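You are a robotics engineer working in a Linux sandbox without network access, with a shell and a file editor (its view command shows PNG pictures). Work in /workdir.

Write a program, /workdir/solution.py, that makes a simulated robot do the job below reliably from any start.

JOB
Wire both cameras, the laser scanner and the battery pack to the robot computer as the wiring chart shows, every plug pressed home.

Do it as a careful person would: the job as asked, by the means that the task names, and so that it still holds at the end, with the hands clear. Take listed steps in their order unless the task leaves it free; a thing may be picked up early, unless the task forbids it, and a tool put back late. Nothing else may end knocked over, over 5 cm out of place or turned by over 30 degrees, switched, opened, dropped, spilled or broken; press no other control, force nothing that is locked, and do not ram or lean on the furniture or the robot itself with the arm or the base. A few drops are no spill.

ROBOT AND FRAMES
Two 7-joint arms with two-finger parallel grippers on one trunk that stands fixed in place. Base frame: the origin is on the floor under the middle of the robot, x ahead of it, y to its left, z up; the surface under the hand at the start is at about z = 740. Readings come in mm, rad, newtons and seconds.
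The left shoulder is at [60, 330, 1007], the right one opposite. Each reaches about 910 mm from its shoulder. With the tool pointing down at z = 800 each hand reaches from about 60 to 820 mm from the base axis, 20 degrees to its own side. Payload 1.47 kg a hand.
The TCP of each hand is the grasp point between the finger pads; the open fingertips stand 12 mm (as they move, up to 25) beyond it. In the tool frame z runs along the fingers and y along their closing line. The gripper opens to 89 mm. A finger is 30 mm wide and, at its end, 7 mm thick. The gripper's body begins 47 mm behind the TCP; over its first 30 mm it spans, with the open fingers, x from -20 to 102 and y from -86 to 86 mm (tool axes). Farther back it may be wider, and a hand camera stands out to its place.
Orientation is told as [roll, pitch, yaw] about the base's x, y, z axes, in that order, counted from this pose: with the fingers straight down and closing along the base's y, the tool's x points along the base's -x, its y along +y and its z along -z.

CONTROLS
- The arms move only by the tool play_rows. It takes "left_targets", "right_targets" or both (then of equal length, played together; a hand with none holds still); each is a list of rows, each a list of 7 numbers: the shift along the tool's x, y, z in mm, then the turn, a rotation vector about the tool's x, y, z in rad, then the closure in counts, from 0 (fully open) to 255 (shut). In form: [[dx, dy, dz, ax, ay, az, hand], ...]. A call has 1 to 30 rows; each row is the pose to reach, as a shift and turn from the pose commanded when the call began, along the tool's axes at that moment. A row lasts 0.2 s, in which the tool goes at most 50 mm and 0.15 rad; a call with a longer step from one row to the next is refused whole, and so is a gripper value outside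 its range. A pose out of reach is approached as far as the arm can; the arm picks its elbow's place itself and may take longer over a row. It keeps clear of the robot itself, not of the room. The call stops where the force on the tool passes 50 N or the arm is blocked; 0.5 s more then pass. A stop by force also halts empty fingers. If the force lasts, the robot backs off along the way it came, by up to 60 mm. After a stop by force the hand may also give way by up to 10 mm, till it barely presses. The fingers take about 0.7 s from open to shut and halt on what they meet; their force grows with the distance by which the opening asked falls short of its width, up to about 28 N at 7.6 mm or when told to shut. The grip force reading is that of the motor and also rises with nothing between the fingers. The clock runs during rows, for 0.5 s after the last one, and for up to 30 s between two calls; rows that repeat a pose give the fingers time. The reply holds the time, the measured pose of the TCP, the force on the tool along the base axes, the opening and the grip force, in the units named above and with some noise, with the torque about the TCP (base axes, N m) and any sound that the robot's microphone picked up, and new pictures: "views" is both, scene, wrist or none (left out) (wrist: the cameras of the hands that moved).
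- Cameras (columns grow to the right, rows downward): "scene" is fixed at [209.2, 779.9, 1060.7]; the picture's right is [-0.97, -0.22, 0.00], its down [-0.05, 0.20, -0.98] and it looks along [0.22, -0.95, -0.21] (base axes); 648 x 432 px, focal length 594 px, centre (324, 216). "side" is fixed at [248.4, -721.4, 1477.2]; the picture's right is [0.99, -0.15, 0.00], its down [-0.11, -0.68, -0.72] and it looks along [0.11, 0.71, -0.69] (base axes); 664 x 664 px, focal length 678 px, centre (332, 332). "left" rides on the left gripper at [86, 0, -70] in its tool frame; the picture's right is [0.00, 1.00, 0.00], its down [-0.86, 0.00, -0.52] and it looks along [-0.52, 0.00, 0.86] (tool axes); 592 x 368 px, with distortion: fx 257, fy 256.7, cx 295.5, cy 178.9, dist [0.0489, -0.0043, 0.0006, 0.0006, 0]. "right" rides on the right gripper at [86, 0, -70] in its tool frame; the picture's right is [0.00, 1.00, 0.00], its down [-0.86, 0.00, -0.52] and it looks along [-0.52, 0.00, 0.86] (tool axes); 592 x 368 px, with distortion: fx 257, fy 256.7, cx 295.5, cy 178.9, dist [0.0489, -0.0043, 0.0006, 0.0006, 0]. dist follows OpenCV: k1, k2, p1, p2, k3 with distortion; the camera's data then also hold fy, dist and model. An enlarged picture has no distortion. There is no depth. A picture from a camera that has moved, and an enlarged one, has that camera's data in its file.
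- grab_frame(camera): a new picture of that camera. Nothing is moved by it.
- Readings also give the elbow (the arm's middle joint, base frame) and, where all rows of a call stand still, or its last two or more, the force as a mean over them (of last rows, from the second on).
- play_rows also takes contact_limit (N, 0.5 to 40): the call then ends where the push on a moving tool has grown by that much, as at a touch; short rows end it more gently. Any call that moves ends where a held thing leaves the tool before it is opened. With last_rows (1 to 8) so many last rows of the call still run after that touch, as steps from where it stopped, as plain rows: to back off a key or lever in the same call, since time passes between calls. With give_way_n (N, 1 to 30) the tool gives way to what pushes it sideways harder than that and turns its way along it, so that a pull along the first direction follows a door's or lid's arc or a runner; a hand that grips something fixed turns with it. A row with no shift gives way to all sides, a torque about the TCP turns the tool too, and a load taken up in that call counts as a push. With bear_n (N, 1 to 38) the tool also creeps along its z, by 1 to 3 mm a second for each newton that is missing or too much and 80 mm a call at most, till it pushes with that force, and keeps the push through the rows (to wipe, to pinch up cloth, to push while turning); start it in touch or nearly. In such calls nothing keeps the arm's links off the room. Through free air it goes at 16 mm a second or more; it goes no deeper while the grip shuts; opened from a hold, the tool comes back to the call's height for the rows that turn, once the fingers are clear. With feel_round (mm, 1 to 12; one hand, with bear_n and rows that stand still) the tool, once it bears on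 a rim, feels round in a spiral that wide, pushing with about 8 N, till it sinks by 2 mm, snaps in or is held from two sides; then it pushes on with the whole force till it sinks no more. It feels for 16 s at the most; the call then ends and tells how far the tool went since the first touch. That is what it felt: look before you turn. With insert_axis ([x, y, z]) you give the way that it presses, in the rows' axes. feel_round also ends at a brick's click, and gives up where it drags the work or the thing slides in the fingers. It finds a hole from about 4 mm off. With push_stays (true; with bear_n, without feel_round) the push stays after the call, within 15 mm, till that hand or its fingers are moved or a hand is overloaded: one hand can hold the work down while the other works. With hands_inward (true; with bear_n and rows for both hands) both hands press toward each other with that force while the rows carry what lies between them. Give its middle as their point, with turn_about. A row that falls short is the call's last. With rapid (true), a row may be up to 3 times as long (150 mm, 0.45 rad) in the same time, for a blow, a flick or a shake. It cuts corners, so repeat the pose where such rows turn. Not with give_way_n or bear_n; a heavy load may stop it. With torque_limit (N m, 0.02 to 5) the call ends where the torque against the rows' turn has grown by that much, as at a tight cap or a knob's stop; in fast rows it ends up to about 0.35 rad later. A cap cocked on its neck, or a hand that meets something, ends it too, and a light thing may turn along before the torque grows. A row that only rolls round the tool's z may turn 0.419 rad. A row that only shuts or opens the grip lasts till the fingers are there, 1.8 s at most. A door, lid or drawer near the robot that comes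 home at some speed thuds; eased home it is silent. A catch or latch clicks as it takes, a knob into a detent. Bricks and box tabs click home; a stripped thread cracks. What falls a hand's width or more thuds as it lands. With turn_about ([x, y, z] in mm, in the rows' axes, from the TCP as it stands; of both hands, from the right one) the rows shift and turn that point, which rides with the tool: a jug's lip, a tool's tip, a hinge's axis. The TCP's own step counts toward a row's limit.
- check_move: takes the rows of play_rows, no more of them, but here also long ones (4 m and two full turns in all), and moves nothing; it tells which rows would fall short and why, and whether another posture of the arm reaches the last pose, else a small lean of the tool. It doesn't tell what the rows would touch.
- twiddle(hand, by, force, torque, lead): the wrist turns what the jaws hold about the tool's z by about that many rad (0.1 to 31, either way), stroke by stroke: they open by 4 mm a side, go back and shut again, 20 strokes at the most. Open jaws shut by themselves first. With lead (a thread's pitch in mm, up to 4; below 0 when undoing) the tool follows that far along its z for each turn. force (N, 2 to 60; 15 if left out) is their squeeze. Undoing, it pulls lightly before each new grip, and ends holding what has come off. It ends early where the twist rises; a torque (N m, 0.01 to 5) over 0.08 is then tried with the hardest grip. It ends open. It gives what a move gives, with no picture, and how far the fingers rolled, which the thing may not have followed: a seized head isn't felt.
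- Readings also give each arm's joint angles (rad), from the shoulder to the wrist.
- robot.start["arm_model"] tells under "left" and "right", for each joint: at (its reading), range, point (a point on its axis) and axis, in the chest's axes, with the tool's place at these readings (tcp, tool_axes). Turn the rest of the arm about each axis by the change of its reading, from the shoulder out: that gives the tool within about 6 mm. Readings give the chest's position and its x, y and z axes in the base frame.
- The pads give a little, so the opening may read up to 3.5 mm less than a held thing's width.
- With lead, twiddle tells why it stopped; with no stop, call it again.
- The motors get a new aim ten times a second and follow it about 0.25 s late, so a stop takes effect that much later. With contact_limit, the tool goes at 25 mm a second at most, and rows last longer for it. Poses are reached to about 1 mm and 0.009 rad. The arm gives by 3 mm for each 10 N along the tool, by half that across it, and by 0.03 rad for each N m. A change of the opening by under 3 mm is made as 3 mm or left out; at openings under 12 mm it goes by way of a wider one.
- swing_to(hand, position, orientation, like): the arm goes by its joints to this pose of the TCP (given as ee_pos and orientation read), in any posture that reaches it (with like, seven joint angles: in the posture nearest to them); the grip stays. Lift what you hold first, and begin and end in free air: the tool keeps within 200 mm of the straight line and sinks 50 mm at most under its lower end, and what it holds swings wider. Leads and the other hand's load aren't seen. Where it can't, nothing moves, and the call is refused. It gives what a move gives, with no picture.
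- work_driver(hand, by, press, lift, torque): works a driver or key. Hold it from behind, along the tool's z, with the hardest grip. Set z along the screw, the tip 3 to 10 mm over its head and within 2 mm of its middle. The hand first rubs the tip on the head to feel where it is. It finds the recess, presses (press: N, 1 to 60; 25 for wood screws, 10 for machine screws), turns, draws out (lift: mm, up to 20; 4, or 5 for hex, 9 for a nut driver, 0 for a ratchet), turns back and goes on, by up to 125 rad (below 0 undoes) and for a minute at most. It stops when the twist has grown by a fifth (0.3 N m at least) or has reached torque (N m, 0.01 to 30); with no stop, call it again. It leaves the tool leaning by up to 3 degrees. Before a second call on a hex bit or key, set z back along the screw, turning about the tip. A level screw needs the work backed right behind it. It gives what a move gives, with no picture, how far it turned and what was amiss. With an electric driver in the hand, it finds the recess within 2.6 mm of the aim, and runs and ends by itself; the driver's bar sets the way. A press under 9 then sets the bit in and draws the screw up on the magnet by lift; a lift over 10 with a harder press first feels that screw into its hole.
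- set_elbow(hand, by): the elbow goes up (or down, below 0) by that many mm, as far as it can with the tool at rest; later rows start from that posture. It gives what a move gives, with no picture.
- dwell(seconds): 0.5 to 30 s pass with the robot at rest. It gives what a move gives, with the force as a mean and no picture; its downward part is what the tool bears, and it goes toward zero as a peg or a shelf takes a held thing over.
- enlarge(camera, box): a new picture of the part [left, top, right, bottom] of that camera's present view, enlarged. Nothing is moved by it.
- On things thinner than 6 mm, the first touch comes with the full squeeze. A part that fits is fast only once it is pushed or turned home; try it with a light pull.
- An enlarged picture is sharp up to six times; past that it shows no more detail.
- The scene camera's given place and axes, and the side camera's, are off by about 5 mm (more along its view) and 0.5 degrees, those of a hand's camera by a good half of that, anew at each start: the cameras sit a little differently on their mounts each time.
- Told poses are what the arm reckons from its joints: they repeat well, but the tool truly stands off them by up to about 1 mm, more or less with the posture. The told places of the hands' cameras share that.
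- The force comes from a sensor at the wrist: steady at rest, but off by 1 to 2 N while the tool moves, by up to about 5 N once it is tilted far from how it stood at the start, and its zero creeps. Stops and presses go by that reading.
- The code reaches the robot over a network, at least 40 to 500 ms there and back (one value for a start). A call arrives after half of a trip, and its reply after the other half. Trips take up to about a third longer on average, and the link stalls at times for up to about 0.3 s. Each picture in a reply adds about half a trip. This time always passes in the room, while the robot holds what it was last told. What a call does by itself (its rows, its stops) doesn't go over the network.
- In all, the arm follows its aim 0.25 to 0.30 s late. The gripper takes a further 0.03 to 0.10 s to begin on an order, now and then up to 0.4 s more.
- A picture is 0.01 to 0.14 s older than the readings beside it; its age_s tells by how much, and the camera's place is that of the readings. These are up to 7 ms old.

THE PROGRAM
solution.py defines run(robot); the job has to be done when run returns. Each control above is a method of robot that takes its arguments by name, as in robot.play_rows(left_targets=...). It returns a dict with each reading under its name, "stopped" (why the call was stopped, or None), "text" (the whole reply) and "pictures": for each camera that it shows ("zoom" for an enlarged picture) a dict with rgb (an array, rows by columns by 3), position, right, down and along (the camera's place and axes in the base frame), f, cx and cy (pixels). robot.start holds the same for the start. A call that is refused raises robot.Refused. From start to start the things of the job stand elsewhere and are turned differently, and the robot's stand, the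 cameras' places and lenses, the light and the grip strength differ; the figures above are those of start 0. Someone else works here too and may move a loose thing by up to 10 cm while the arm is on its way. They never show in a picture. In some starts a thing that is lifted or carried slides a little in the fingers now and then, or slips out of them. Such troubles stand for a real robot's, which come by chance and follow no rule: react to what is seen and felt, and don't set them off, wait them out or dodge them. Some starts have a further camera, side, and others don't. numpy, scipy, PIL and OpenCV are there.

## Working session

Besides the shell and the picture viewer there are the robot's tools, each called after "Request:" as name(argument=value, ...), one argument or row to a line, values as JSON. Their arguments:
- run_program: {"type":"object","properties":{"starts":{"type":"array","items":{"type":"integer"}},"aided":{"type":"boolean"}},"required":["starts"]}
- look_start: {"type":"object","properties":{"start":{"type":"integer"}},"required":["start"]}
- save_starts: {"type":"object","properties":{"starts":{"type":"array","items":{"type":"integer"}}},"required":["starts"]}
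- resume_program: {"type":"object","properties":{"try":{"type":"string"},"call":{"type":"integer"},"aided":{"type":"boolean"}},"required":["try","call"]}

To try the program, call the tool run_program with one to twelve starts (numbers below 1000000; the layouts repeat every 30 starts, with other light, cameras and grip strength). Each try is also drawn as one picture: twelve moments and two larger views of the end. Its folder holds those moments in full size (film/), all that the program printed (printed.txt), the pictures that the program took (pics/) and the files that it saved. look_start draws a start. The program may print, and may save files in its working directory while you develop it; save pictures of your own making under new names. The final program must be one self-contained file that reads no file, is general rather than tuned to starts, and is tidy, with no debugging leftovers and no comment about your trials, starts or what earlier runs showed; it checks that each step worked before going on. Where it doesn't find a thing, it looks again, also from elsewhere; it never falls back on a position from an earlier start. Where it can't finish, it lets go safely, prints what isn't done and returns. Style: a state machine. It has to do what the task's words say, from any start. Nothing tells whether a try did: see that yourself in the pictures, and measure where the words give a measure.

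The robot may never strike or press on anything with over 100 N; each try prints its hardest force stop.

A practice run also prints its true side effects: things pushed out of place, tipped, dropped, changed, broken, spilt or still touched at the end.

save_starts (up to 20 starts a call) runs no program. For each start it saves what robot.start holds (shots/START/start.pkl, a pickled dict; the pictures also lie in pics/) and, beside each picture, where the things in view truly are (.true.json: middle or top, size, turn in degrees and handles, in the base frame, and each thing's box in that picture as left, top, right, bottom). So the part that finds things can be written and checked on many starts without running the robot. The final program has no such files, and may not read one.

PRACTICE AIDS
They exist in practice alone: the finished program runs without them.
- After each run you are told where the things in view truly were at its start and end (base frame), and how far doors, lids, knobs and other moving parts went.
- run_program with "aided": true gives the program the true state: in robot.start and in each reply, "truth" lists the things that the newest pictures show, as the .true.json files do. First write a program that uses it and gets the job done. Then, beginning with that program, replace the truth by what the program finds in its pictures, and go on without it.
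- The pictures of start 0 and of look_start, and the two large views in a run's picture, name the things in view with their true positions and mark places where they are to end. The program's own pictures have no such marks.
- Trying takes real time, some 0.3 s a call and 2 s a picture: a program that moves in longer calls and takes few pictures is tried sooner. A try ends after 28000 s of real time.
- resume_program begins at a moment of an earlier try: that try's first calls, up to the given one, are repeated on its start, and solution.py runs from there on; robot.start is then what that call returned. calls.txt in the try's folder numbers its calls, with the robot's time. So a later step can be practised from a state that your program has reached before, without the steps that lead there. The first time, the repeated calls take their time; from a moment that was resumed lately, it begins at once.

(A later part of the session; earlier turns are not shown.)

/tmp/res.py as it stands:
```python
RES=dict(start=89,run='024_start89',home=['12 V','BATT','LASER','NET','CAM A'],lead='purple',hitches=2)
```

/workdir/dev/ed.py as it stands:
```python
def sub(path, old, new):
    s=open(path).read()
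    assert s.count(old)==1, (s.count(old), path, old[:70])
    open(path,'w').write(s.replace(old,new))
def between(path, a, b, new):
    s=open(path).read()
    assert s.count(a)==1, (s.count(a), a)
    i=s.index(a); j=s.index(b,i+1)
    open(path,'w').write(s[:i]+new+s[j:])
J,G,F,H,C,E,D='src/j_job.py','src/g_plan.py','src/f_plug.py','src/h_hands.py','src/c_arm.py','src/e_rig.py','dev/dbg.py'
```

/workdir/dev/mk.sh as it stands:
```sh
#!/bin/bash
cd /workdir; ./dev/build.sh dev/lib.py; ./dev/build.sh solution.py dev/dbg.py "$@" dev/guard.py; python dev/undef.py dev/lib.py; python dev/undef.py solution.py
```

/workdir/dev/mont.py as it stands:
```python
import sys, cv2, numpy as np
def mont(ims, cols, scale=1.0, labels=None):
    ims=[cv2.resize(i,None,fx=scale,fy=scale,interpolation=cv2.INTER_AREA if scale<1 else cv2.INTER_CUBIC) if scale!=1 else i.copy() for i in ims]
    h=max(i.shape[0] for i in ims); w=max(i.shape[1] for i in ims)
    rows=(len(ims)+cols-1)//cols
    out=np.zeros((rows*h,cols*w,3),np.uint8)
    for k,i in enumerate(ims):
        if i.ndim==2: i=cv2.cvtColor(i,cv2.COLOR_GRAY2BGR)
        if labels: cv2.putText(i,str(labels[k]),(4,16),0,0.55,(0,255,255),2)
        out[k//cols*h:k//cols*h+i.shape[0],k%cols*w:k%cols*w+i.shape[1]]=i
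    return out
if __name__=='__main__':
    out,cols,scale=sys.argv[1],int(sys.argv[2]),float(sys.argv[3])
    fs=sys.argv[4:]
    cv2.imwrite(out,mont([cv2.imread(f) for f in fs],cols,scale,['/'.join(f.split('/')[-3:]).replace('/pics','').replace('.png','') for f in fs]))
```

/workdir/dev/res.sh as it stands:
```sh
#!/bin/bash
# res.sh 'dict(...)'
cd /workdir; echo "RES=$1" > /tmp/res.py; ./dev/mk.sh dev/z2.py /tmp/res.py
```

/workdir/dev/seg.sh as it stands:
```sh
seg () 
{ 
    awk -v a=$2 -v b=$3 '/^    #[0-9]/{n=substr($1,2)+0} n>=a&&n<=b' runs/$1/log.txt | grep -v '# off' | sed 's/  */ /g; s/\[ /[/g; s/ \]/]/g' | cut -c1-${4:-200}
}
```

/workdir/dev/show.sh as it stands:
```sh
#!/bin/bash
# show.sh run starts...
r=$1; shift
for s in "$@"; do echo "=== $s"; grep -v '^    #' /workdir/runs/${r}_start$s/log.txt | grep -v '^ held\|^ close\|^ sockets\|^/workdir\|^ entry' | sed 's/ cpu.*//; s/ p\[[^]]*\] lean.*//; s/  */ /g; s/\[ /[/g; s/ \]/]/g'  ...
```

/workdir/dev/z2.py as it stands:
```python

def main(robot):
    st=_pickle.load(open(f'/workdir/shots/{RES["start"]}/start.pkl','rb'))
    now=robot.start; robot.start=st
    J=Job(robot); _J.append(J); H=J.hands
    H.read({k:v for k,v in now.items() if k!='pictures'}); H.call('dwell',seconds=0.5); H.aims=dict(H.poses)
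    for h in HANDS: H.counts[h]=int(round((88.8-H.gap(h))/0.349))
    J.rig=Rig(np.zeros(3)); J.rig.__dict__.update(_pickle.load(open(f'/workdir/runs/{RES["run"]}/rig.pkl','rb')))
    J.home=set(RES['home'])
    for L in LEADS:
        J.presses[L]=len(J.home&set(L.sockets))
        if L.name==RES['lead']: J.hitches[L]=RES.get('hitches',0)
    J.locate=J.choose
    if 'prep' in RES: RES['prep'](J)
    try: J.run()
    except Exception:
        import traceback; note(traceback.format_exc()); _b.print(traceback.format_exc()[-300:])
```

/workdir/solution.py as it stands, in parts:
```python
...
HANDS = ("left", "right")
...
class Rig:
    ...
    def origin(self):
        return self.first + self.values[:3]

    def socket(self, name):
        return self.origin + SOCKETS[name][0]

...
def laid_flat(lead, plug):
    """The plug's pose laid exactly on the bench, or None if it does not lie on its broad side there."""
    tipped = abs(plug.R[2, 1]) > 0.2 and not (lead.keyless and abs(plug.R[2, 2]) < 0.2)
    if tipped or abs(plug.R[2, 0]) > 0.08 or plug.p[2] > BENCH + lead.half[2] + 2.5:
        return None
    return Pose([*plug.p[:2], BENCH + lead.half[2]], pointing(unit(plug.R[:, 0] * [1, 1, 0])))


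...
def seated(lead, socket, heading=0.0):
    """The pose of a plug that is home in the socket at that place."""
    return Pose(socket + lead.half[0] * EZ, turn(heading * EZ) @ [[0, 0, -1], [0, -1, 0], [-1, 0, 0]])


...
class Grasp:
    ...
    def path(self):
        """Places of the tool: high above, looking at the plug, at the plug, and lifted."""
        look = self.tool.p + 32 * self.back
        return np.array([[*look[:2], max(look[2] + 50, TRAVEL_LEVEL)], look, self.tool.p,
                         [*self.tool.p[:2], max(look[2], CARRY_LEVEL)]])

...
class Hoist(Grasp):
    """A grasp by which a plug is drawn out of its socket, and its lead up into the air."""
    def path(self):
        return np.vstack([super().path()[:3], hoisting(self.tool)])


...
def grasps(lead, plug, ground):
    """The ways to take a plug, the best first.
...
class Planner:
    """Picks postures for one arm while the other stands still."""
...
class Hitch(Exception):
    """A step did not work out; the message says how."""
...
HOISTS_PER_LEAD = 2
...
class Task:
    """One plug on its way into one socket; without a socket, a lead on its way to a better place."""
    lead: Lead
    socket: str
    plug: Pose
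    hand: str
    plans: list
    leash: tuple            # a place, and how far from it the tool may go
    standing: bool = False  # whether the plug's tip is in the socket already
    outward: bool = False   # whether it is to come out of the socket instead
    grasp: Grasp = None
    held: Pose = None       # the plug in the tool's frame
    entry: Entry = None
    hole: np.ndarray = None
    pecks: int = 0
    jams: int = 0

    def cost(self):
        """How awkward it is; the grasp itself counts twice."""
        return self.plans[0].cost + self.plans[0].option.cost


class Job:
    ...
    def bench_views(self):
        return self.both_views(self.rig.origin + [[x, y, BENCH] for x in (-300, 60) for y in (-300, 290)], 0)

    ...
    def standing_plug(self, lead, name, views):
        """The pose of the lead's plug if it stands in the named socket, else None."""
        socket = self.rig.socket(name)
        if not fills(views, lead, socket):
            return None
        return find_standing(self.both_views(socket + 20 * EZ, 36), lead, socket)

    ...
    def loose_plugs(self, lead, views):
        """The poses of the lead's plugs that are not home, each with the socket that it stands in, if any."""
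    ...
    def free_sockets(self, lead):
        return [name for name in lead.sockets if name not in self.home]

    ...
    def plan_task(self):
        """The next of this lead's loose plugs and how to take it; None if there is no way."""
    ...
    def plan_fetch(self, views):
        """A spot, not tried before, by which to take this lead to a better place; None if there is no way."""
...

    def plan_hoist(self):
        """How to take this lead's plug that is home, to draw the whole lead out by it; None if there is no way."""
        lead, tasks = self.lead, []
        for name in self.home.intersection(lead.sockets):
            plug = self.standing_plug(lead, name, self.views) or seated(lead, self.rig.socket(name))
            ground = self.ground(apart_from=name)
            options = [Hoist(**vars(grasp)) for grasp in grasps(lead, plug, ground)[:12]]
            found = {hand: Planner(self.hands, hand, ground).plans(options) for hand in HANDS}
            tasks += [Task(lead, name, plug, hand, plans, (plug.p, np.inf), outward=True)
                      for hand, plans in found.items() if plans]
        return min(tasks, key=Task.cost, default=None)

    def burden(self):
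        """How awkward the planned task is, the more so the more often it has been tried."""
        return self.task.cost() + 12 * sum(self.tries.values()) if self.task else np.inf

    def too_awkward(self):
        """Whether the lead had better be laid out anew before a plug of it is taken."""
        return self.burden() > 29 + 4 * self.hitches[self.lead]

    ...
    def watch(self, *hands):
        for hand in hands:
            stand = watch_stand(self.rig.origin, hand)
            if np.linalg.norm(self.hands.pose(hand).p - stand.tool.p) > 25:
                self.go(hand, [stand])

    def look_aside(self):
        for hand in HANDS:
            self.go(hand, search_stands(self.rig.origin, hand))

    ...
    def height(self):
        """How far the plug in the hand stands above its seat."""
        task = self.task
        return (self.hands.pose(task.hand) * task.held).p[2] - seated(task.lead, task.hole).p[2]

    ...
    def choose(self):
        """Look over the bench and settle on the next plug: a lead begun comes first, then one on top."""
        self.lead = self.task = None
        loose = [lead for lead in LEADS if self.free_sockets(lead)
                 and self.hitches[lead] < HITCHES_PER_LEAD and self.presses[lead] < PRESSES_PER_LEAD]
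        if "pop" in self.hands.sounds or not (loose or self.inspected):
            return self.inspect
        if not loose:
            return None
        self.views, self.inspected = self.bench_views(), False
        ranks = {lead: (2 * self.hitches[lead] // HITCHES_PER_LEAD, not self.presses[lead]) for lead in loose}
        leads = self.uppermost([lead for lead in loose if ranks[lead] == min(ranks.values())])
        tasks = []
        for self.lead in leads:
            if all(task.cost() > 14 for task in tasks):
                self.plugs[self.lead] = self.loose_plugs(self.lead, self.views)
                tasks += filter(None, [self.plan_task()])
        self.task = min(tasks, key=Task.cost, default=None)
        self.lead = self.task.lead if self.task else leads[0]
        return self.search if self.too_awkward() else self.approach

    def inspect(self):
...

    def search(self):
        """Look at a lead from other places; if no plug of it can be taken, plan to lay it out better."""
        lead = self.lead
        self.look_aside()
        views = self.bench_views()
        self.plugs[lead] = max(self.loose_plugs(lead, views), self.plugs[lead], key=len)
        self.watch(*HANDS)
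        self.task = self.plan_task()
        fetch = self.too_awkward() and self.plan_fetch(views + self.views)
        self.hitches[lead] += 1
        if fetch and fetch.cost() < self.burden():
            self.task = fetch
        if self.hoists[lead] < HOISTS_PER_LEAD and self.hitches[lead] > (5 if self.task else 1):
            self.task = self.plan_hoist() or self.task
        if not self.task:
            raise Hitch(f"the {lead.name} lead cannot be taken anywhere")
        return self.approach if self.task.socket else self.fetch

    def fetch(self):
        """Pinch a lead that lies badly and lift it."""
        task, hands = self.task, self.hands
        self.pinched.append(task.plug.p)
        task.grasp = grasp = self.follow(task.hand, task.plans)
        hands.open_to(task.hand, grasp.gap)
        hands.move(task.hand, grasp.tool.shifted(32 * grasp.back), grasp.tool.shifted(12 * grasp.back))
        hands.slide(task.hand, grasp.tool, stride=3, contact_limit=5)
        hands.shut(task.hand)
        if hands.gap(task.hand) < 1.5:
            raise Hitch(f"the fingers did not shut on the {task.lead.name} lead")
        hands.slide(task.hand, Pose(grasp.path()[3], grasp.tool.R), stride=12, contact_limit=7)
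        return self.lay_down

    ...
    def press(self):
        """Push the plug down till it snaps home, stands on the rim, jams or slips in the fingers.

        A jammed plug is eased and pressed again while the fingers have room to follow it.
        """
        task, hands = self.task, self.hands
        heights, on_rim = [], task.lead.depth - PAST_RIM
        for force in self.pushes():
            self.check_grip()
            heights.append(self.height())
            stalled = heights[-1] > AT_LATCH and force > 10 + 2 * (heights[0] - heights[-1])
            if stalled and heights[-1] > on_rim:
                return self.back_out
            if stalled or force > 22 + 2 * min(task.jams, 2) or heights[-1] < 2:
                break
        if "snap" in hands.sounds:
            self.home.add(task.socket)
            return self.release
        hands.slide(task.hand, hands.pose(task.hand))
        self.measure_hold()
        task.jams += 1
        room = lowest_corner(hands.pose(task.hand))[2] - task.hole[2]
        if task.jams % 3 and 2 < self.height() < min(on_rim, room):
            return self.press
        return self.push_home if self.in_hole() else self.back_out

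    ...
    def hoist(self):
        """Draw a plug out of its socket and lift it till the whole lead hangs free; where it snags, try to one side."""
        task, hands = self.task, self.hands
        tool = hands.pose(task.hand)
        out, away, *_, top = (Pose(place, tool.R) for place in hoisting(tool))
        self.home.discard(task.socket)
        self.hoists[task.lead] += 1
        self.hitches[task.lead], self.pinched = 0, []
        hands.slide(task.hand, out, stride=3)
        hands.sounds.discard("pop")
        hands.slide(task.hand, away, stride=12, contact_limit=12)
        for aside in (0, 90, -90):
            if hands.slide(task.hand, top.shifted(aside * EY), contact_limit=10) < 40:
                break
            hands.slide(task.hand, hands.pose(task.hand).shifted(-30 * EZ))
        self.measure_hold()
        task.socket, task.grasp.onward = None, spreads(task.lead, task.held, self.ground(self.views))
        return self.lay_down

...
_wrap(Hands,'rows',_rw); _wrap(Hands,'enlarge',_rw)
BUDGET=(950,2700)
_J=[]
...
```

View /workdir/runs/028_start89/film.png

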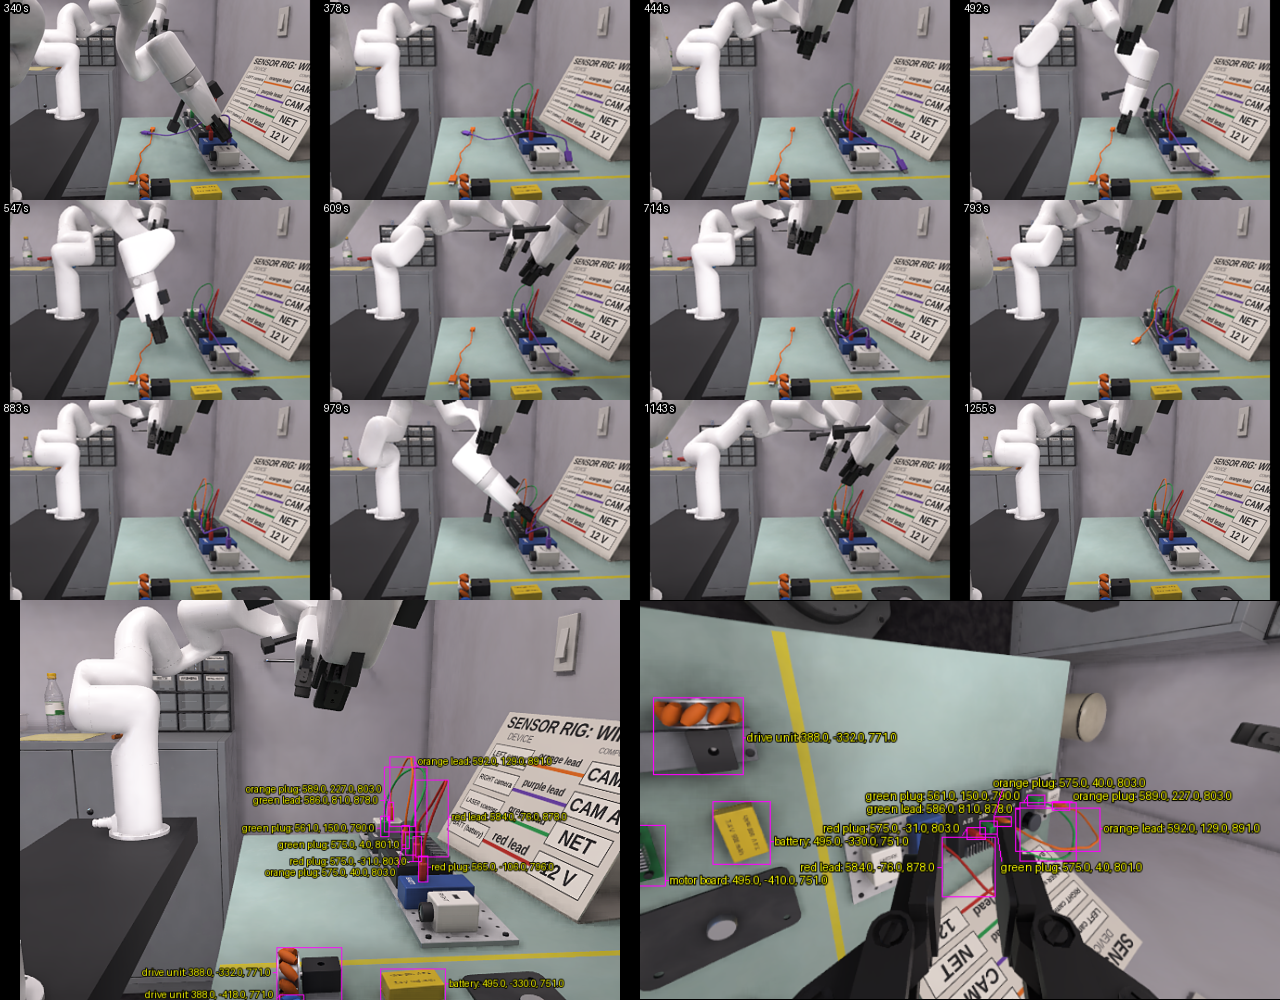

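```bash
cd /workdir && grep -v '^    #' runs/028_start89/log.txt | grep 'standing purple\|standing red\|INSPECT\|TASK' | sed 's/  */ /g; s/\[ /[/g' | cut -c1-150 | head -42; . dev/seg.sh; seg 028_start89 210 232 150 | grep -v standing;  seg 028_start89 290 312 150 | grep -v standing; seg 028_start89 345 380 150 | grep -v standing
```

```text
#3 TASK purple NONE cpu0.1
#14 TASK purple NONE cpu0.0
#14 TASK purple None left y-87 plan21.5 grasp0.5 () p[-0. -0. 15.9] lean76.2 yaw4.3 roll-16.7 cpu3.6
#35 TASK purple RIGHT right y-125 plan10.8 grasp4.9 (1, 63) p[1.3 0. 27.3] lean62.7 yaw0.0 roll-4.2 cpu1.3
#77 TASK orange LEFT right y94 plan12.5 grasp0.1 (-1, 72) p[-3.1 0. 25.5] lean-72.5 yaw0.0 roll0.0 cpu1.5
#122 TASK orange CAM B left y-38 plan3.8 grasp1.1 (1, 63) p[2.6 0. 24.6] lean63.0 yaw0.0 roll-0.0 cpu1.3
 standing red [-0.3 -0.1 0.6] [0.63, 0.74] true-est[-0.3 -0.3 0.8] d018
 standing red [-0.9 0.1 1.1] [0.75, 0.95] true-est[-0.3 -0.3 0.8] d020
 standing purple [0.7 -2.6 3.5] [0.69, 0.62] true-est[0.7 -2.3 4. ] d030
 standing purple [-1.3 -1.6 3.8] [0.86, 0.31] true-est[-1.3 -2.3 4. ] d032
 standing red [-0.8 -0.4 1. ] [0.58, 0.76] true-est[-0.3 -0.3 0.8] d034
 standing red [-0.7 -0.7 0.7] [0.87, 0.86] true-est[-0.3 -0.3 0.8] d036
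 standing purple [0. -2.9 3.4] [0.97, 0.69] true-est[0.7 -2.3 4. ] d044
 standing purple None [0.07, 0.08] true-est[-1.3 -2.3 4. ] d046
INSPECT home ['12 V', 'BATT', 'CAM B', 'LASER', 'LEFT', 'NET']
 standing purple [0.4 -2.7 3. ] [0.75, 0.64] true-est[0.7 -2.3 4. ] d048
 standing purple [-1.4 -1.7 3.6] [0.67, 0.19] true-est[-1.3 -2.3 4. ] d050
#207 TASK purple CAM A STANDING left y51 plan3.8 grasp1.4 (1, 45) p[-2.1 0. 26.2] lean45.0 yaw0.0 roll-10.0 cpu1.3
 standing red [-0.5 0.1 0.8] [0.56, 0.66] true-est[-0.3 -0.3 0.8] d054
 standing red [-0.9 -0.2 0.6] [0.73, 0.97] true-est[-0.3 -0.3 0.8] d056
INSPECT home ['BATT', 'CAM B', 'LASER', 'LEFT', 'NET']
 standing red [-0.5 0.1 0.7] [0.56, 0.67] true-est[-0.3 -0.3 0.8] d066
#251 TASK red 12 V STANDING left y-54 plan5.5 grasp2.5 (1, 45) p[-1.4 0. 25.8] lean45.0 yaw0.0 roll20.0 cpu1.3
 standing purple [-0.8 -1.9 3.4] [0.59, 0.31] true-est[-1.3 -1.3 4. ] d070
#289 TASK purple RIGHT STANDING left y-207 plan5.2 grasp1.6 (1, 63) p[2.6 0. 24.6] lean63.0 yaw0.0 roll-10.0 cpu1.0
 standing red [0.3 0.2 0.8] [0.64, 0.64] true-est[-0.3 0.7 1.8] d078
 standing red [-0.8 0.2 0.6] [0.98, 0.0] true-est[-0.3 -0.3 0.8] d080
 standing red [-0. 0.4 1.5] [0.56, 0.66] true-est[-0.3 0.7 1.8] d090
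 standing red [-0.4 -0.2 0.5] [0.6, 0.64] true-est[-0.3 -0.3 0.8] d092
INSPECT home ['12 V', 'BATT', 'CAM B', 'LASER', 'LEFT', 'NET']
#405 TASK purple NONE cpu0.0
#416 TASK purple NONE cpu0.0
#416 TASK purple NONE cpu0.7
#416 TASK purple NONE cpu0.0
#419 TASK purple NONE cpu0.0
#430 TASK purple NONE cpu0.0
#430 TASK purple NONE cpu0.6
#430 TASK purple NONE cpu0.0
#433 TASK purple NONE cpu0.0
#444 TASK purple NONE cpu0.0
#444 TASK purple NONE cpu0.7
#444 TASK purple NONE cpu0.0
 #210 swing l t890 p[525. 81.4 910.1] q[2. 0.4 -1.5 2.5 0. -0. -2.7] F[0.1 -0.4 -1.2] M[4. -10. 4.] gap25.9 
 #211 play_ l t892 p[525.2 80.7 823.9] q[1.6 0.6 -1. 2.5 0. -0.3 -2.6] F[0.2 -0.4 -1.1] M[4. -9. 5.] gap25.9 
 close p[0.8 50.8 805.2] d[-3 11 -99] roll-68 cost0.9 (1, 45) p[-2.1 0. 26.2] lean45.0 yaw0.0 roll0.0 [0.8] true-est[-0. 0.9 0.8] d052
 #213 play_ l t894 p[542.7 76. 822.8] q[1.6 0.6 -1. 2.4 0. -0.2 -2.5] F[0.1 -0.3 -1.] M[3. -9. 4.] gap25.9 
 #214 play_ l t896 p[556.4 73.8 822.8] q[1.5 0.6 -1. 2.4 0. -0.2 -2.5] F[-0.2 -0.5 -1.3] M[3. -12. 2.] gap25.9 
 #215 play_ l t898 p[556.1 73.6 822.8] q[1.5 0.6 -1. 2.4 0. -0.2 -2.5] F[-2.3 -0.2 -0.7] M[2. -3. 5.] gap17.6 
 #216 play_ l t900 p[556.6 73.3 822.3] q[1.5 0.6 -1. 2.4 0. -0.2 -2.5] F[-3. -0.3 8.6] M[3. -17. 7.] gap17.6 
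 #217 play_ l t901 p[556.5 73.4 820.7] q[1.5 0.7 -1. 2.4 0. -0.2 -2.5] F[-2. -0.4 10.] M[6. -27. 9.] gap17.6 
 #218 play_ l t902 p[556.5 73.4 820.6] q[1.5 0.7 -1. 2.4 0. -0.2 -2.5] F[0. -0.6 -1.3] M[-1. -14. 6.] gap17.6 
 held p[-2.3 0.1 26.4] lean45.4 yaw1.0 roll2.3 area 62 gap 17.6 [0.71] true-est[-0.4 0.2 0.4] d053
 press 0 push_home at [-0.6 1.1 -6.] 7.5@10 end [-0.7 1.] [2. 0.4]
 #220 play_ l t905 p[556.5 73.5 820.6] q[1.5 0.7 -1. 2.4 0. -0.2 -2.5] F[0. -0.4 -1.2] M[4. -10. 4.] gap22.4 
 #221 play_ l t907 p[570.3 70.4 848.7] q[1.5 0.6 -1. 2.4 -0. -0.2 -2.5] F[0.2 -0.6 -1.4] M[6. -9. 5.] gap22.4 heard: pop
 #222 play_ l t908 p[570.1 70.6 848.3] q[1.5 0.6 -1. 2.4 -0. -0.2 -2.5] F[0.3 -0.5 -1.3] M[6. -8. 5.] gap17.3 
 #223 play_ l t910 p[569.4 71.1 842.3] q[1.5 0.6 -1. 2.4 -0. -0.2 -2.5] F[0.3 -0.4 -1.2] M[4. -8. 4.] gap17.3 
 #224 play_ l t912 p[568.4 72.1 839.4] q[1.5 0.6 -1. 2.4 -0. -0.2 -2.5] F[0.3 -0.5 -1.2] M[5. -8. 5.] gap17.3 
 PUSH_HOME False
 press 0 release at [0.1 0.1 -10.2] 13.1@-1 end [1.1 -0.9] [-0.3 0.5]
 #225 play_ l t913 p[568.4 72. 839.5] q[1.5 0.6 -1. 2.4 -0. -0.2 -2.5] F[0.2 -0.5 -1.2] M[5. -9. 6.] gap17.3 
 #226 play_ l t914 p[568.4 72. 839.5] q[1.5 0.6 -1. 2.4 -0. -0.2 -2.5] F[0.2 -0.6 -1.3] M[6. -9. 6.] gap23.2 
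 #227 play_ l t918 p[508.6 72.8 969.8] q[2.4 0.5 -1.8 2.5 0.1 0.2 -2.7] F[0.3 -0.3 -1.3] M[3. -9. 3.] gap23.2 
!! release: the purple plug did not snap home in CAM A
 #228 play_ l t919 p[508.6 72.7 969.8] q[2.4 0.5 -1.8 2.5 0.1 0.2 -2.7] F[0.3 -0.3 -1.3] M[4. -10. 4.] gap27.2 
 #229 play_ l t921 p[431.9 73.6 1079.5] q[2.9 0.8 -2.3 2.5 0.2 0.6 -2.8] F[0.2 -0.3 -1.3] M[3. -12. 3.] gap27.2 
 #230 swing l t923 p[432.1 142.9 893.4] q[2.4 0.2 -1.9 2.3 0.1 0.9 -2.8] F[-0.3 -0.1 -0.1] M[3. -5. 0.] gap27.2 
 #231 swing l t925 p[411.9 171.2 914.2] q[1.9 -0.5 -1.5 2.2 -0.1 1.2 -2.7] F[-0.4 -0.2 0.1] M[5. -5. 0.] gap27.2 
 #232 swing l t926 p[416.3 310.5 1063.5] q[1.4 -1. -1.2 2.1 -0.2 1.5 -2.8] F[-0.5 -0.4 0.3] M[8. -4. 3.] gap27.2 
INSPECT home ['BATT', 'CAM B', 'LASER', 'LEFT', 'NET']
UPPER ['red', 'purple'] of 2
#251 TASK red 12 V STANDING left y-54 plan5.5 grasp2.5 (1, 45) p[-1.4 0. 25.8] lean45.0 yaw0.0 roll20.0 cpu1.3
 #290 play_ l t1001 p[415.8 308.4 1062.6] q[1.4 -1. -1.2 2.1 -0.2 1.5 -2.8] F[-0.4 -0.9 0.1] M[12. -4. 2.] gap26.4 
 #291 swing l t1004 p[456.5 147.5 1011.8] q[1.2 -0.4 -0.5 2.3 -0.7 1. -1.7] F[-0.1 -0.2 -0.8] M[6. -7. 1.] gap26.4 
 #292 swing l t1006 p[496.2 -14.8 960.8] q[1.1 0.3 -0. 2. -1.3 1.2 -1.1] F[-0.2 0.2 -2.4] M[11. -30. -4.] gap26.4 
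 #293 swing l t1008 p[536. -175.6 909.2] q[0.7 0.6 0.3 1.8 -1.8 0.9 -1.1] F[0.2 -0.8 -1.9] M[1. -23. 11.] gap26.4 
 #294 play_ l t1010 p[536.1 -175.5 817.2] q[0.8 0.8 0.2 1.7 -1.9 0.9 -0.9] F[0.6 -0.4 -1.3] M[-2. -26. 7.] gap26.4 
 close p[13.4 -209.4 805.4] d[4 14 -99] roll-102 cost1.6 (1, 63) p[2.6 -0. 24.6] lean63.0 yaw0.0 roll-10.0 [0.77] true-est[-0.6 1.1 0.7] d074
 #296 play_ l t1012 p[554.5 -179.5 818.3] q[0.8 0.8 0.2 1.7 -2. 0.8 -1.] F[0. -0.7 -1.7] M[-1. -23. 8.] gap26.4 
 #297 play_ l t1014 p[568.1 -183.4 818.2] q[0.7 0.8 0.2 1.6 -2. 0.8 -1.] F[-0.2 -0.3 -1.8] M[-1. -23. 6.] gap26.4 
 #298 play_ l t1016 p[568. -183.5 818.4] q[0.7 0.8 0.2 1.6 -2. 0.8 -1.] F[0.1 -0.8 -1.6] M[-4. -25. 5.] gap19.2 
 #299 play_ l t1018 p[568. -183.5 826.2] q[0.7 0.8 0.2 1.6 -2. 0.8 -1.] F[0.1 -0.5 -2.2] M[-2. -25. 7.] gap18.9 heard: pop
 #300 play_ l t1019 p[568.6 -180.9 839.5] q[0.8 0.8 0.3 1.6 -1.8 0.9 -0.9] F[0.1 -0.4 -2.3] M[1. -26. 6.] gap18.9 
 held p[3.5 -0.3 25.] lean62.9 yaw-0.7 roll-6.4 area 64 gap 18.9 [0.46] true-est[0.7 1. 1.4] d075
 #302 play_ l t1022 p[568.8 -177.8 835.1] q[0.7 0.8 0.2 1.7 -1.9 0.8 -0.9] F[0.1 -0.5 -2.1] M[-1. -24. 7.] gap18.9 
 #303 play_ l t1023 p[569. -178.1 827.5] q[0.7 0.8 0.2 1.6 -2. 0.8 -0.9] F[0.2 -0.5 -2.] M[-1. -22. 7.] gap18.9 
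 #304 play_ l t1025 p[568.9 -178.2 824.2] q[0.7 0.8 0.2 1.6 -2. 0.8 -0.9] F[-1.2 1. 2.2] M[4. -25. 9.] gap18.9 
 #305 play_ l t1026 p[568.7 -178.1 824.1] q[0.7 0.8 0.2 1.6 -2. 0.8 -0.9] F[-0.4 0.2 3.7] M[0. -33. 7.] gap18.9 
 #306 play_ l t1028 p[568.5 -178. 824.] q[0.7 0.8 0.2 1.7 -2. 0.8 -0.8] F[0.6 -0.9 6.3] M[-2. -42. 6.] gap18.9 
 #307 play_ l t1029 p[568.3 -178.1 823.9] q[0.7 0.8 0.2 1.7 -2. 0.8 -0.8] F[0.3 -1.4 8.5] M[-3. -45. 6.] gap18.9 
 press 1 back_out at [0.2 -0.3 2.5] 0.7@4 0.7@6 0.7@8 0.7@10 end [0.1 0.] [-0.3 0.9]
 #308 play_ l t1031 p[568. -177.9 827.] q[0.7 0.8 0.2 1.7 -2. 0.8 -0.8] F[0.2 -0.6 -2.1] M[-1. -24. 7.] gap18.9 
 #309 play_ l t1032 p[568.1 -177.6 828.] q[0.7 0.8 0.2 1.7 -2. 0.8 -0.9] F[0.1 -0.6 -2.1] M[-1. -25. 7.] gap18.9 
 #310 play_ l t1034 p[567.8 -178. 824.] q[0.7 0.8 0.2 1.7 -2. 0.8 -0.9] F[0.2 0.3 2.] M[3. -30. 9.] gap18.9 
 #311 play_ l t1036 p[567.7 -177.9 823.9] q[0.7 0.8 0.2 1.7 -2. 0.8 -0.9] F[-0.1 -0.1 4.] M[2. -35. 9.] gap18.9 
 #312 play_ l t1037 p[567.5 -177.8 823.9] q[0.7 0.8 0.2 1.7 -2. 0.8 -0.8] F[1.2 -1.5 5.4] M[-3. -43. 7.] gap18.9 
 #345 play_ l t1087 p[567.1 -181.2 821.] q[0.8 0.8 0.3 1.6 -1.9 0.9 -0.8] F[-0.5 0. 14.8] M[1. -57. 6.] gap17.3 
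 #346 play_ l t1088 p[566.8 -181.3 820.8] q[0.8 0.8 0.3 1.6 -1.9 0.9 -0.8] F[0.6 -1.5 15.7] M[-8. -65. 10.] gap17.3 
 #347 play_ l t1090 p[566.8 -181.6 815.9] q[0.8 0.8 0.3 1.6 -1.9 0.9 -0.8] F[1.4 -2.1 13.5] M[-9. -64. 11.] gap17.3 
 #348 play_ l t1091 p[566.8 -181.5 815.4] q[0.8 0.8 0.3 1.6 -1.9 0.9 -0.8] F[0.3 -0.8 -0.9] M[-5. -31. 2.] gap17.3 heard: snap
 held p[3.9 0. 25.3] lean63.4 yaw0.2 roll-1.6 area 56 gap 17.3 [0.5] true-est[2. 0.1 2.4] d077
 press 6 push_home SNAP at [-0.8 0.2 2.4] 2.0@2 3.3@5 3.5@7 3.8@9 3.8@12 3.9@14 4.0@17 4.0@18 9.0@16 end [0.6 1.] [-1.7 1.6]
 #350 play_ l t1093 p[566.6 -181.5 815.8] q[0.8 0.8 0.3 1.6 -1.9 0.9 -0.8] F[-0.1 -0.3 -1.1] M[-2. -27. 4.] gap22.1 
 #351 play_ l t1095 p[572.3 -181.5 841.2] q[0.8 0.8 0.3 1.6 -1.8 0.9 -0.9] F[-0.7 0.2 -4.] M[1. -24. 4.] gap22.1 
 #352 play_ l t1096 p[572. -181.3 842.] q[0.8 0.8 0.3 1.6 -1.8 0.9 -0.9] F[-0.6 -0.3 -3.9] M[0. -25. 3.] gap9.9 
 #353 play_ l t1098 p[572.8 -181.4 840.4] q[0.8 0.8 0.3 1.6 -1.9 0.9 -0.9] F[-0.2 0.5 2.4] M[3. -36. 5.] gap9.6 
 #354 play_ l t1100 p[572.8 -181.3 840.2] q[0.8 0.8 0.3 1.6 -1.9 0.9 -0.9] F[-0.2 0.3 5.5] M[3. -40. 7.] gap9.9 
 #355 play_ l t1102 p[572.1 -181.5 839.6] q[0.8 0.8 0.3 1.6 -1.9 0.9 -0.9] F[-0.5 -0.1 6.9] M[2. -43. 3.] gap5.1 
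 #356 play_ l t1103 p[572. -181.4 839.5] q[0.8 0.8 0.3 1.6 -1.9 0.9 -0.9] F[-0.9 0.1 9.5] M[4. -45. 3.] gap5.1 
 #357 play_ l t1105 p[571.8 -181.1 839.4] q[0.8 0.8 0.2 1.6 -1.9 0.9 -0.8] F[-0.1 -1. 11.1] M[0. -53. 1.] gap5.1 
 #358 play_ l t1106 p[571.8 -181.1 839.3] q[0.8 0.8 0.2 1.6 -1.9 0.9 -0.8] F[-1.2 -0.2 14.7] M[4. -53. 3.] gap5.1 
 PUSH_HOME True
 press 6 release SNAP at [-0.8 1. -7.9] 7.9@6 8.5@7 8.6@10 8.6@11 8.6@15 end [-0.9 1.1] [1.1 0.4]
 #359 play_ l t1108 p[571.6 -181.2 839.3] q[0.8 0.8 0.2 1.6 -1.9 0.9 -0.8] F[-0.4 -0.7 -1.3] M[2. -29. 1.] gap5.1 
 #360 play_ l t1109 p[571.6 -181. 838.8] q[0.8 0.8 0.2 1.6 -1.9 0.9 -0.8] F[-0.2 0.4 -2.7] M[0. -26. 3.] gap22.7 
 #361 play_ l t1112 p[511.7 -177.4 969.6] q[0.8 0.5 0.3 1.8 -1.6 1. -1.] F[0.1 -0.3 -2.2] M[1. -27. 5.] gap22.7 heard: pop
 #362 swing l t1115 p[560.3 65.5 1168.8] q[0.9 -0. -0.1 1.9 -1.2 1.2 -1.6] F[-0.1 0.1 -2.3] M[10. -23. -2.] gap22.7 
 #363 swing l t1117 p[504.1 279. 1164.7] q[1.1 -0.5 -0.6 2. -0.7 1.3 -2.2] F[-0.1 0.3 -0.5] M[-1. -5. -1.] gap22.7 
 #364 swing l t1118 p[416.3 308.5 1062.3] q[1.4 -1. -1.2 2.1 -0.2 1.5 -2.8] F[-0.4 -0.6 0.2] M[11. -5. 2.] gap22.7 heard: thud, thud
 #380 swing l t1128 p[478.8 250.3 1020.9] q[1.8 -1. -1.5 1.8 -0.2 1.6 -2.7] F[-0.8 -0.4 0.2] M[8. -9. 5.] gap22.7 
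```

```bash
cd /workdir && python - <<'E'
import sys; sys.path.insert(0,'dev')
from ed import *
between(J,'    def plan_hoist(self):','    def burden(self):','''    def plan_hoist(self):
        """How to take a plug of this lead, home or not, to draw the whole lead out by it; None if there is no way."""
        lead, tasks = self.lead, []
        ends = [(self.standing_plug(lead, name, self.views) or seated(lead, self.rig.socket(name)), name)
                for name in self.home.intersection(lead.sockets)]
        for plug, name in ends or self.plugs[lead]:
            ground = self.ground(self.views, apart_from=name)
            options = [Hoist(**vars(grasp)) for grasp in grasps(lead, laid_flat(lead, plug) or plug, ground)[:12]]
            found = {hand: Planner(self.hands, hand, ground).plans(options) for hand in HANDS}
            tasks += [Task(lead, name or lead.port, plug, hand, plans, (plug.p, np.inf), outward=True)
                      for hand, plans in found.items() if plans]
        return min(tasks, key=Task.cost, default=None)

    def astray(self):
        """Whether a loose plug of this lead is not seen in front of the rig, so that its cord may be caught there."""
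        in_front = [plug for plug, name in self.plugs[self.lead] if name or plug.p[0] < self.rig.origin[0] - 20]
        return len(in_front) < len(self.free_sockets(self.lead))

''')
sub(J,'''        return self.search if self.too_awkward() else self.approach
''','''        return self.search if self.too_awkward() or self.hitches[self.lead] and self.astray() else self.approach
''')
between(J,'    def search(self):','    def fetch(self):','''    def search(self):
        """Look at a lead from other places; if it has gone astray or is hard to take, plan to lay it out better."""
        lead = self.lead
        self.look_aside()
        views = self.bench_views()
        self.plugs[lead] = max(self.loose_plugs(lead, views), self.plugs[lead], key=len)
        self.watch(*HANDS)
        self.hitches[lead] += 1
        may_hoist = self.hoists[lead] < HOISTS_PER_LEAD
        self.task = self.plan_hoist() if may_hoist and (self.astray() or self.hitches[lead] > 5) else None
        if not self.task:
            self.task = self.plan_task()
            fetch = self.too_awkward() and self.plan_fetch(views + self.views)
            self.task = fetch if fetch and fetch.cost() < self.burden() else self.task
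        if not self.task:
            raise Hitch(f"the {lead.name} lead cannot be taken anywhere")
        return self.approach if self.task.socket else self.fetch

''')
sub(J,'''        if task.jams % 3 and 2 < self.height() < min(on_rim, room):''','''        if "snap" in hands.sounds or task.jams % 3 and 2 < self.height() < min(on_rim, room):''')
sub(J,'''        """Draw a plug out of its socket and lift it till the whole lead hangs free; where it snags, try to one side."""''','''        """Lift a plug, out of its socket if need be, till the whole lead hangs free; at a snag, try to one side."""''')
sub(J,'''    outward: bool = False   # whether it is to come out of the socket instead''','''    outward: bool = False   # whether the lead is to be drawn out of the rig by it instead''')
E
dev/res.sh "dict(start=89,run='024_start89',home=['12 V','BATT','LASER','NET','CAM A'],lead='purple',hitches=1)"; sed -i 's/^BUDGET=(950,2700)/BUDGET=(950,2700)/' solution.py
```

```text
unused []
unused methods []
long []
```

Request:
resume_program(
  try="024_start89",
  call=393,
  aided=true,
)

```text
start 89: the program ran to its end; ended at 1018 s after 277 calls; force stops 0; side effects: none; picture: runs/029_start89/film.png
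truly, at the start (base frame, mm): green lead middle [444.0, 80.0, 743.0]; green plug middle [469.0, 246.0, 746.0], turned -9.0 degrees; green plug middle [419.0, -85.0, 746.0], turned -9.0 degrees; red lead middle [471.0, -18.0, 743.0]; red plug middle [472.0, 128.0, 746.0], turned -1.0 degrees; red plug middle [469.0, -163.0, 746.0], turned -1.0 degrees; orange lead middle [376.0, -66.0, 743.0]; orange plug middle [409.0, 116.0, 745.0], turned -9.0 degrees; orange plug middle [343.0, -248.0, 745.0], turned -9.0 degrees; purple lead middle [368.0, -50.0, 744.0]; purple plug middle [324.0, 149.0, 745.0], turned 6.0 degrees; purple plug middle [424.0, -247.0, 745.0], turned 11.0 degrees; drive unit middle [388.0, -332.0, 771.0], turned -90.0 degrees; battery middle [495.0, -330.0, 751.0], turned -86.0 degrees; drive unit middle [388.0, -418.0, 771.0], turned -90.0 degrees; motor board middle [495.0, -410.0, 751.0], turned -93.0 degrees
truly, at the end (base frame, mm): green lead middle [586.0, 81.0, 878.0]; green plug middle [561.0, 150.0, 790.0], turned 91.0 degrees; green plug middle [575.0, 4.0, 801.0], turned -89.0 degrees; red lead middle [576.0, -78.0, 879.0]; red plug middle [575.0, -32.0, 802.0], turned 59.0 degrees; red plug middle [565.0, -106.0, 796.0], turned -89.0 degrees; orange lead middle [594.0, 130.0, 890.0]; orange plug middle [589.0, 227.0, 803.0], turned 91.0 degrees; orange plug middle [575.0, 40.0, 803.0], turned -90.0 degrees; purple lead middle [576.0, -72.0, 820.0]; purple plug middle [589.0, -183.0, 802.0], turned 90.0 degrees; purple plug middle [575.0, 76.0, 803.0], turned 89.0 degrees; drive unit middle [388.0, -332.0, 771.0], turned -90.0 degrees; battery middle [495.0, -330.0, 751.0], turned -86.0 degrees; drive unit middle [388.0, -418.0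, 771.0], turned -90.0 degrees; motor board middle [495.0, -410.0, 751.0], turned -93.0 degrees
All eight plugs are home.
```

```bash
cd /workdir && dev/show.sh 029 89 | grep -v standing | cut -c1-170 | head -20; . dev/seg.sh; seg 029_start89 15 48 130 | grep -v standing; ls runs/029_start89/film
```

```text
=== 89
#3 TASK purple NONE
#17 TASK purple CAM A left y53 plan3.2 grasp0.9 (1, 45)
#17 DONE search
#29 DONE hoist
#33 DONE lay_down
 plug purple p[-103.1 107.8 744.5] d[-98 -21 0] roll-0 [0.98, 0.97] d005
 plug purple p[-147.5 -186.4 758.4] d[21 -73 -65] roll-1 [0.39, 0.87] d007
#46 TASK purple RIGHT right y-186 plan7.2 grasp1.5 (1, 35)
 press 1 SNAP at [0.3 0.3 2.7] 1.4@4 2.0@5 3.2@8 3.9@10 4.4@12 8.9@9 8.9@14 9.0@18 end [0.5 0.3] [0.8 0.5]
 plug purple p[-86.1 56.2 745.2] d[-79 61 0] roll0 [0.65, 0.94] d012
#84 TASK purple CAM A right y56 plan43.4 grasp27.2 (-1, 80)
 plug purple p[-86.4 56.2 744.7] d[-79 61 0] roll0 [0.64, 0.92] d014
#97 TASK purple CAM A right y56 plan46.0 grasp27.2 (-1, 80)
#97 TASK purple None left y56 plan4.1 grasp0.0 ()
#97 DONE search
#106 DONE fetch
#109 DONE lay_down
 plug purple p[-182.9 -96.9 746.] d[-99 -8 10] roll-1 [0.84, 0.84] d016
#118 TASK purple CAM A right y-97 plan5.3 grasp0.7 (-1, 80)
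 #18 play_ l t620 p[415.6 309.2 1062.7] q[-1.7 1.1 2. 2.1 -0.3 1.6 -2.7] F[-0.3 -0.7 0.3] M[12. -4. 1.] gap24.0 
 #19 swing l t622 p[470. 192.9 986.5] q[-1.3 0.8 2. 2.2 -0.8 1.4 -2.] F[-0.1 -0.4 0.2] M[7. -1. 2.] gap24.0 
 #20 swing l t624 p[524.2 75.2 909.2] q[-0.9 0.6 1.6 2.3 -1.6 0.9 -1.4] F[-0.2 -0.3 -1.1] M[2. -12. 3.] gap24.0 
 #21 play_ l t627 p[525.4 75. 823.4] q[-0.6 0.7 1.3 2.3 -1.9 0.9 -1.2] F[0.3 -0.4 -1.] M[5. -7. 5.] gap24.0 
 close p[1.1 52.5 803.4] d[-6 3 -100] roll-25 cost0.9 (1, 45) p[-2.1 0. 26.2] lean45.0 yaw0.0 roll0.0 [0.95] true-est[-0.1 1.1 0.6
 #23 play_ l t629 p[543.2 74.7 821.9] q[-0.6 0.7 1.2 2.3 -1.9 0.9 -1.2] F[0.3 -0.4 -0.9] M[5. -6. 5.] gap24.0 
 #24 play_ l t631 p[557.1 74.7 821.2] q[-0.6 0.7 1.2 2.2 -1.9 0.9 -1.3] F[0.3 -0.3 -0.9] M[4. -6. 4.] gap24.0 
 #25 play_ l t633 p[557.1 74.8 821.3] q[-0.6 0.7 1.2 2.2 -1.9 0.9 -1.3] F[0.2 -0.3 -0.8] M[4. -6. 4.] gap17.3 
 #26 play_ l t635 p[557.5 74.7 837.8] q[-0.6 0.7 1.2 2.2 -1.9 0.9 -1.3] F[0.4 -0.6 -1.2] M[7. -5. 5.] gap17.3 heard: pop
 #27 play_ l t639 p[506.8 73.5 871.3] q[-0.8 0.6 1.5 2.4 -1.7 0.9 -1.3] F[0.4 -0.4 -1.] M[5. -3. 4.] gap17.3 
 #28 play_ l t653 p[507.1 72.9 1200.6] q[-1.1 0.6 2.2 1.9 -1.2 1.4 -2.] F[0.3 -0.2 -1.2] M[4. -5. 3.] gap17.3 
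 held p[-1.4 -0. 26.8] lean45.5 yaw-0.7 roll-0.9 area 60 gap 17.3 [0.83] true-est[-1.1 1.7 0.9] d004
#29 DONE hoist
 #30 swing l t656 p[466.1 111.5 1198.] q[-1.2 0.8 2.3 1.8 -0.7 1.4 -1.3] F[0.2 -0.7 -0.4] M[11. 4. 4.] gap17.3 
 #31 swing l t657 p[425.3 150.1 1196.4] q[-1.5 1. 2.2 2. -0.3 1.3 -0.7] F[-0.2 -0.9 -0.3] M[11. -1. 2.] gap17.3 
 #32 play_ l t663 p[425.5 -141.8 796.2] q[-0.2 0.9 0.9 2.2 -0.5 -0. -0.7] F[-0.1 -0.9 0.] M[13. 0. 3.] gap16.8 
 #33 play_ l t665 p[425.2 -142.2 771.4] q[-0.1 1. 0.9 2.1 -0.5 -0.1 -0.7] F[-0.2 -1. 0.] M[12. -1. 4.] gap16.8 
#33 DONE lay_down
 #34 play_ l t666 p[425.4 -142.6 771.6] q[-0.1 1. 0.9 2.1 -0.5 -0.1 -0.7] F[-0.1 -0.9 0.] M[11. 0. 2.] gap24.0 
 #35 play_ l t669 p[425.3 -121.5 940.5] q[-0.6 0.7 1.4 2.2 -0.4 0.3 -0.6] F[-0.1 -0.9 0.] M[10. -1. 2.] gap24.0 
 #36 swing l t671 p[423.2 -13.7 971.4] q[-0.4 -0.1 1.1 2.1 0.1 0.9 -1.4] F[0. -0.7 -0.1] M[13. 0. 2.] gap24.0 
 #37 swing l t674 p[420. 94.1 1001.6] q[0.5 -0.3 0.2 2.3 -0.3 0.9 -1.5] F[0. -0.2 -0.3] M[4. -2. 2.] gap24.0 
 #38 swing l t675 p[417.9 201.9 1032.] q[0.8 -0.7 -0.4 2.5 -0.3 0.9 -2.1] F[0.1 -0.4 -0.1] M[7. 1. 4.] gap24.0 
 #39 swing l t677 p[416.4 309.5 1063.2] q[1.4 -1. -1.2 2. -0.2 1.5 -2.8] F[-0.4 -1. 0.4] M[16. -5. 1.] gap24.0 
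 plug purple p[-103.1 107.8 744.5] d[-98 -21 0] roll-0 [0.98, 0.97] true-est[-0.4 0.7 1.] d005
 plug purple p[-147.5 -186.4 758.4] d[21 -73 -65] roll-1 [0.39, 0.87] true-est[-0.4 1.6 -1.2] d007
#46 TASK purple RIGHT right y-186 plan7.2 grasp1.5 (1, 35) p[-4.9 0. 25.1] lean35.0 yaw0.0 roll10.0 cpu2.5
 #47 play_ r t686 p[415.8 -264.5 1062.6] q[1.9 0.3 -2.3 2. 0.8 1.8 2.6] F[-0.2 0. -0.5] M[5. 1. -4.] gap26.9 
 #48 swing r t688 p[429.1 -222.1 986.4] q[1.5 0.2 -1.4 1.9 0.3 1.7 2.3] F[0.1 0.5 -0.5] M[-5. 6. 1.] gap26.9 
00_594s.png
01_627s.png
02_663s.png
03_698s.png
04_737s.png
05_776s.png
06_818s.png
07_862s.png
08_909s.png
09_957s.png
10_1008s.png
11_1018s.png
```

```bash
cd /workdir && R=runs/029_start89; python dev/mont.py /tmp/m.jpg 3 0.75 $R/film/00*.png $R/film/01*.png $R/film/02*.png $R/film/03*.png $R/pics/040_zoom.png $R/film/11*.png
```

```text
[ WARN:0@0.039] global loadsave.cpp:275 findDecoder imread_('runs/029_start89/pics/040_zoom.png'): can't open/read file: check file path/integrity
Traceback (most recent call last):
  File "/workdir/dev/mont.py", line 15, in <module>
    cv2.imwrite(out,mont([cv2.imread(f) for f in fs],cols,scale,['/'.join(f.split('/')[-3:]).replace('/pics','').replace('.png','') for f in fs]))
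                    ~~~~^^^^^^^^^^^^^^^^^^^^^^^^^^^^^^^^^^^^^^^^^^^^^^^^^^^^^^^^^^^^^^^^^^^^^^^^^^^^^^^^^^^^^^^^^^^^^^^^^^^^^^^^^^^^^^^^^^^^^^^^^
  File "/workdir/dev/mont.py", line 3, in mont
    ims=[cv2.resize(i,None,fx=scale,fy=scale,interpolation=cv2.INTER_AREA if scale<1 else cv2.INTER_CUBIC) if scale!=1 else i.copy() for i in ims]
         ~~~~~~~~~~^^^^^^^^^^^^^^^^^^^^^^^^^^^^^^^^^^^^^^^^^^^^^^^^^^^^^^^^^^^^^^^^^^^^^^^^^^^^^^^^^^^^^^^
cv2.error: OpenCV(4.12.0) /io/opencv/modules/imgproc/src/resize.cpp:4208: error: (-215:Assertion failed) !ssize.empty() in function 'resize'
```

View /tmp/m.jpg

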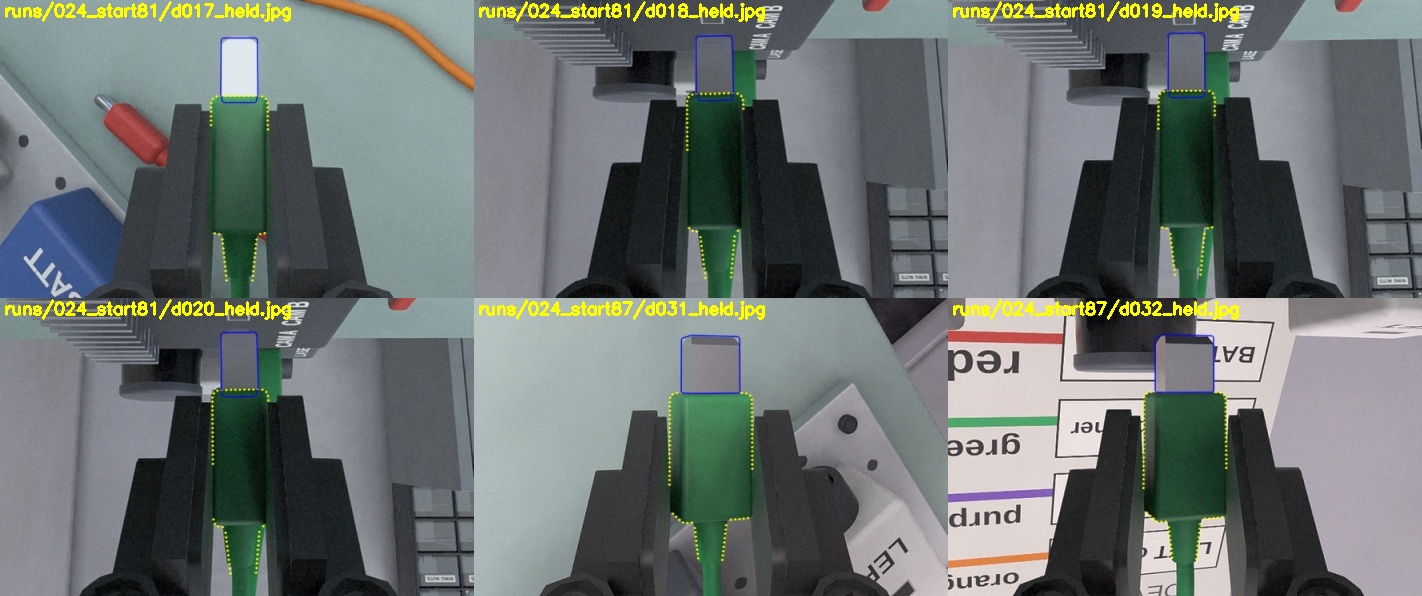

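```bash
cd /workdir && R=runs/029_start89; P=$(ls $R/pics/*.png | sed -n 14,15p); python dev/mont.py /tmp/m2.jpg 3 0.7 $R/film/00*.png $R/film/02*.png $R/film/03*.png $P $R/film/11*.png && echo $P
```

```text
runs/029_start89/pics/492_zoom.png runs/029_start89/pics/497_zoom.png
```

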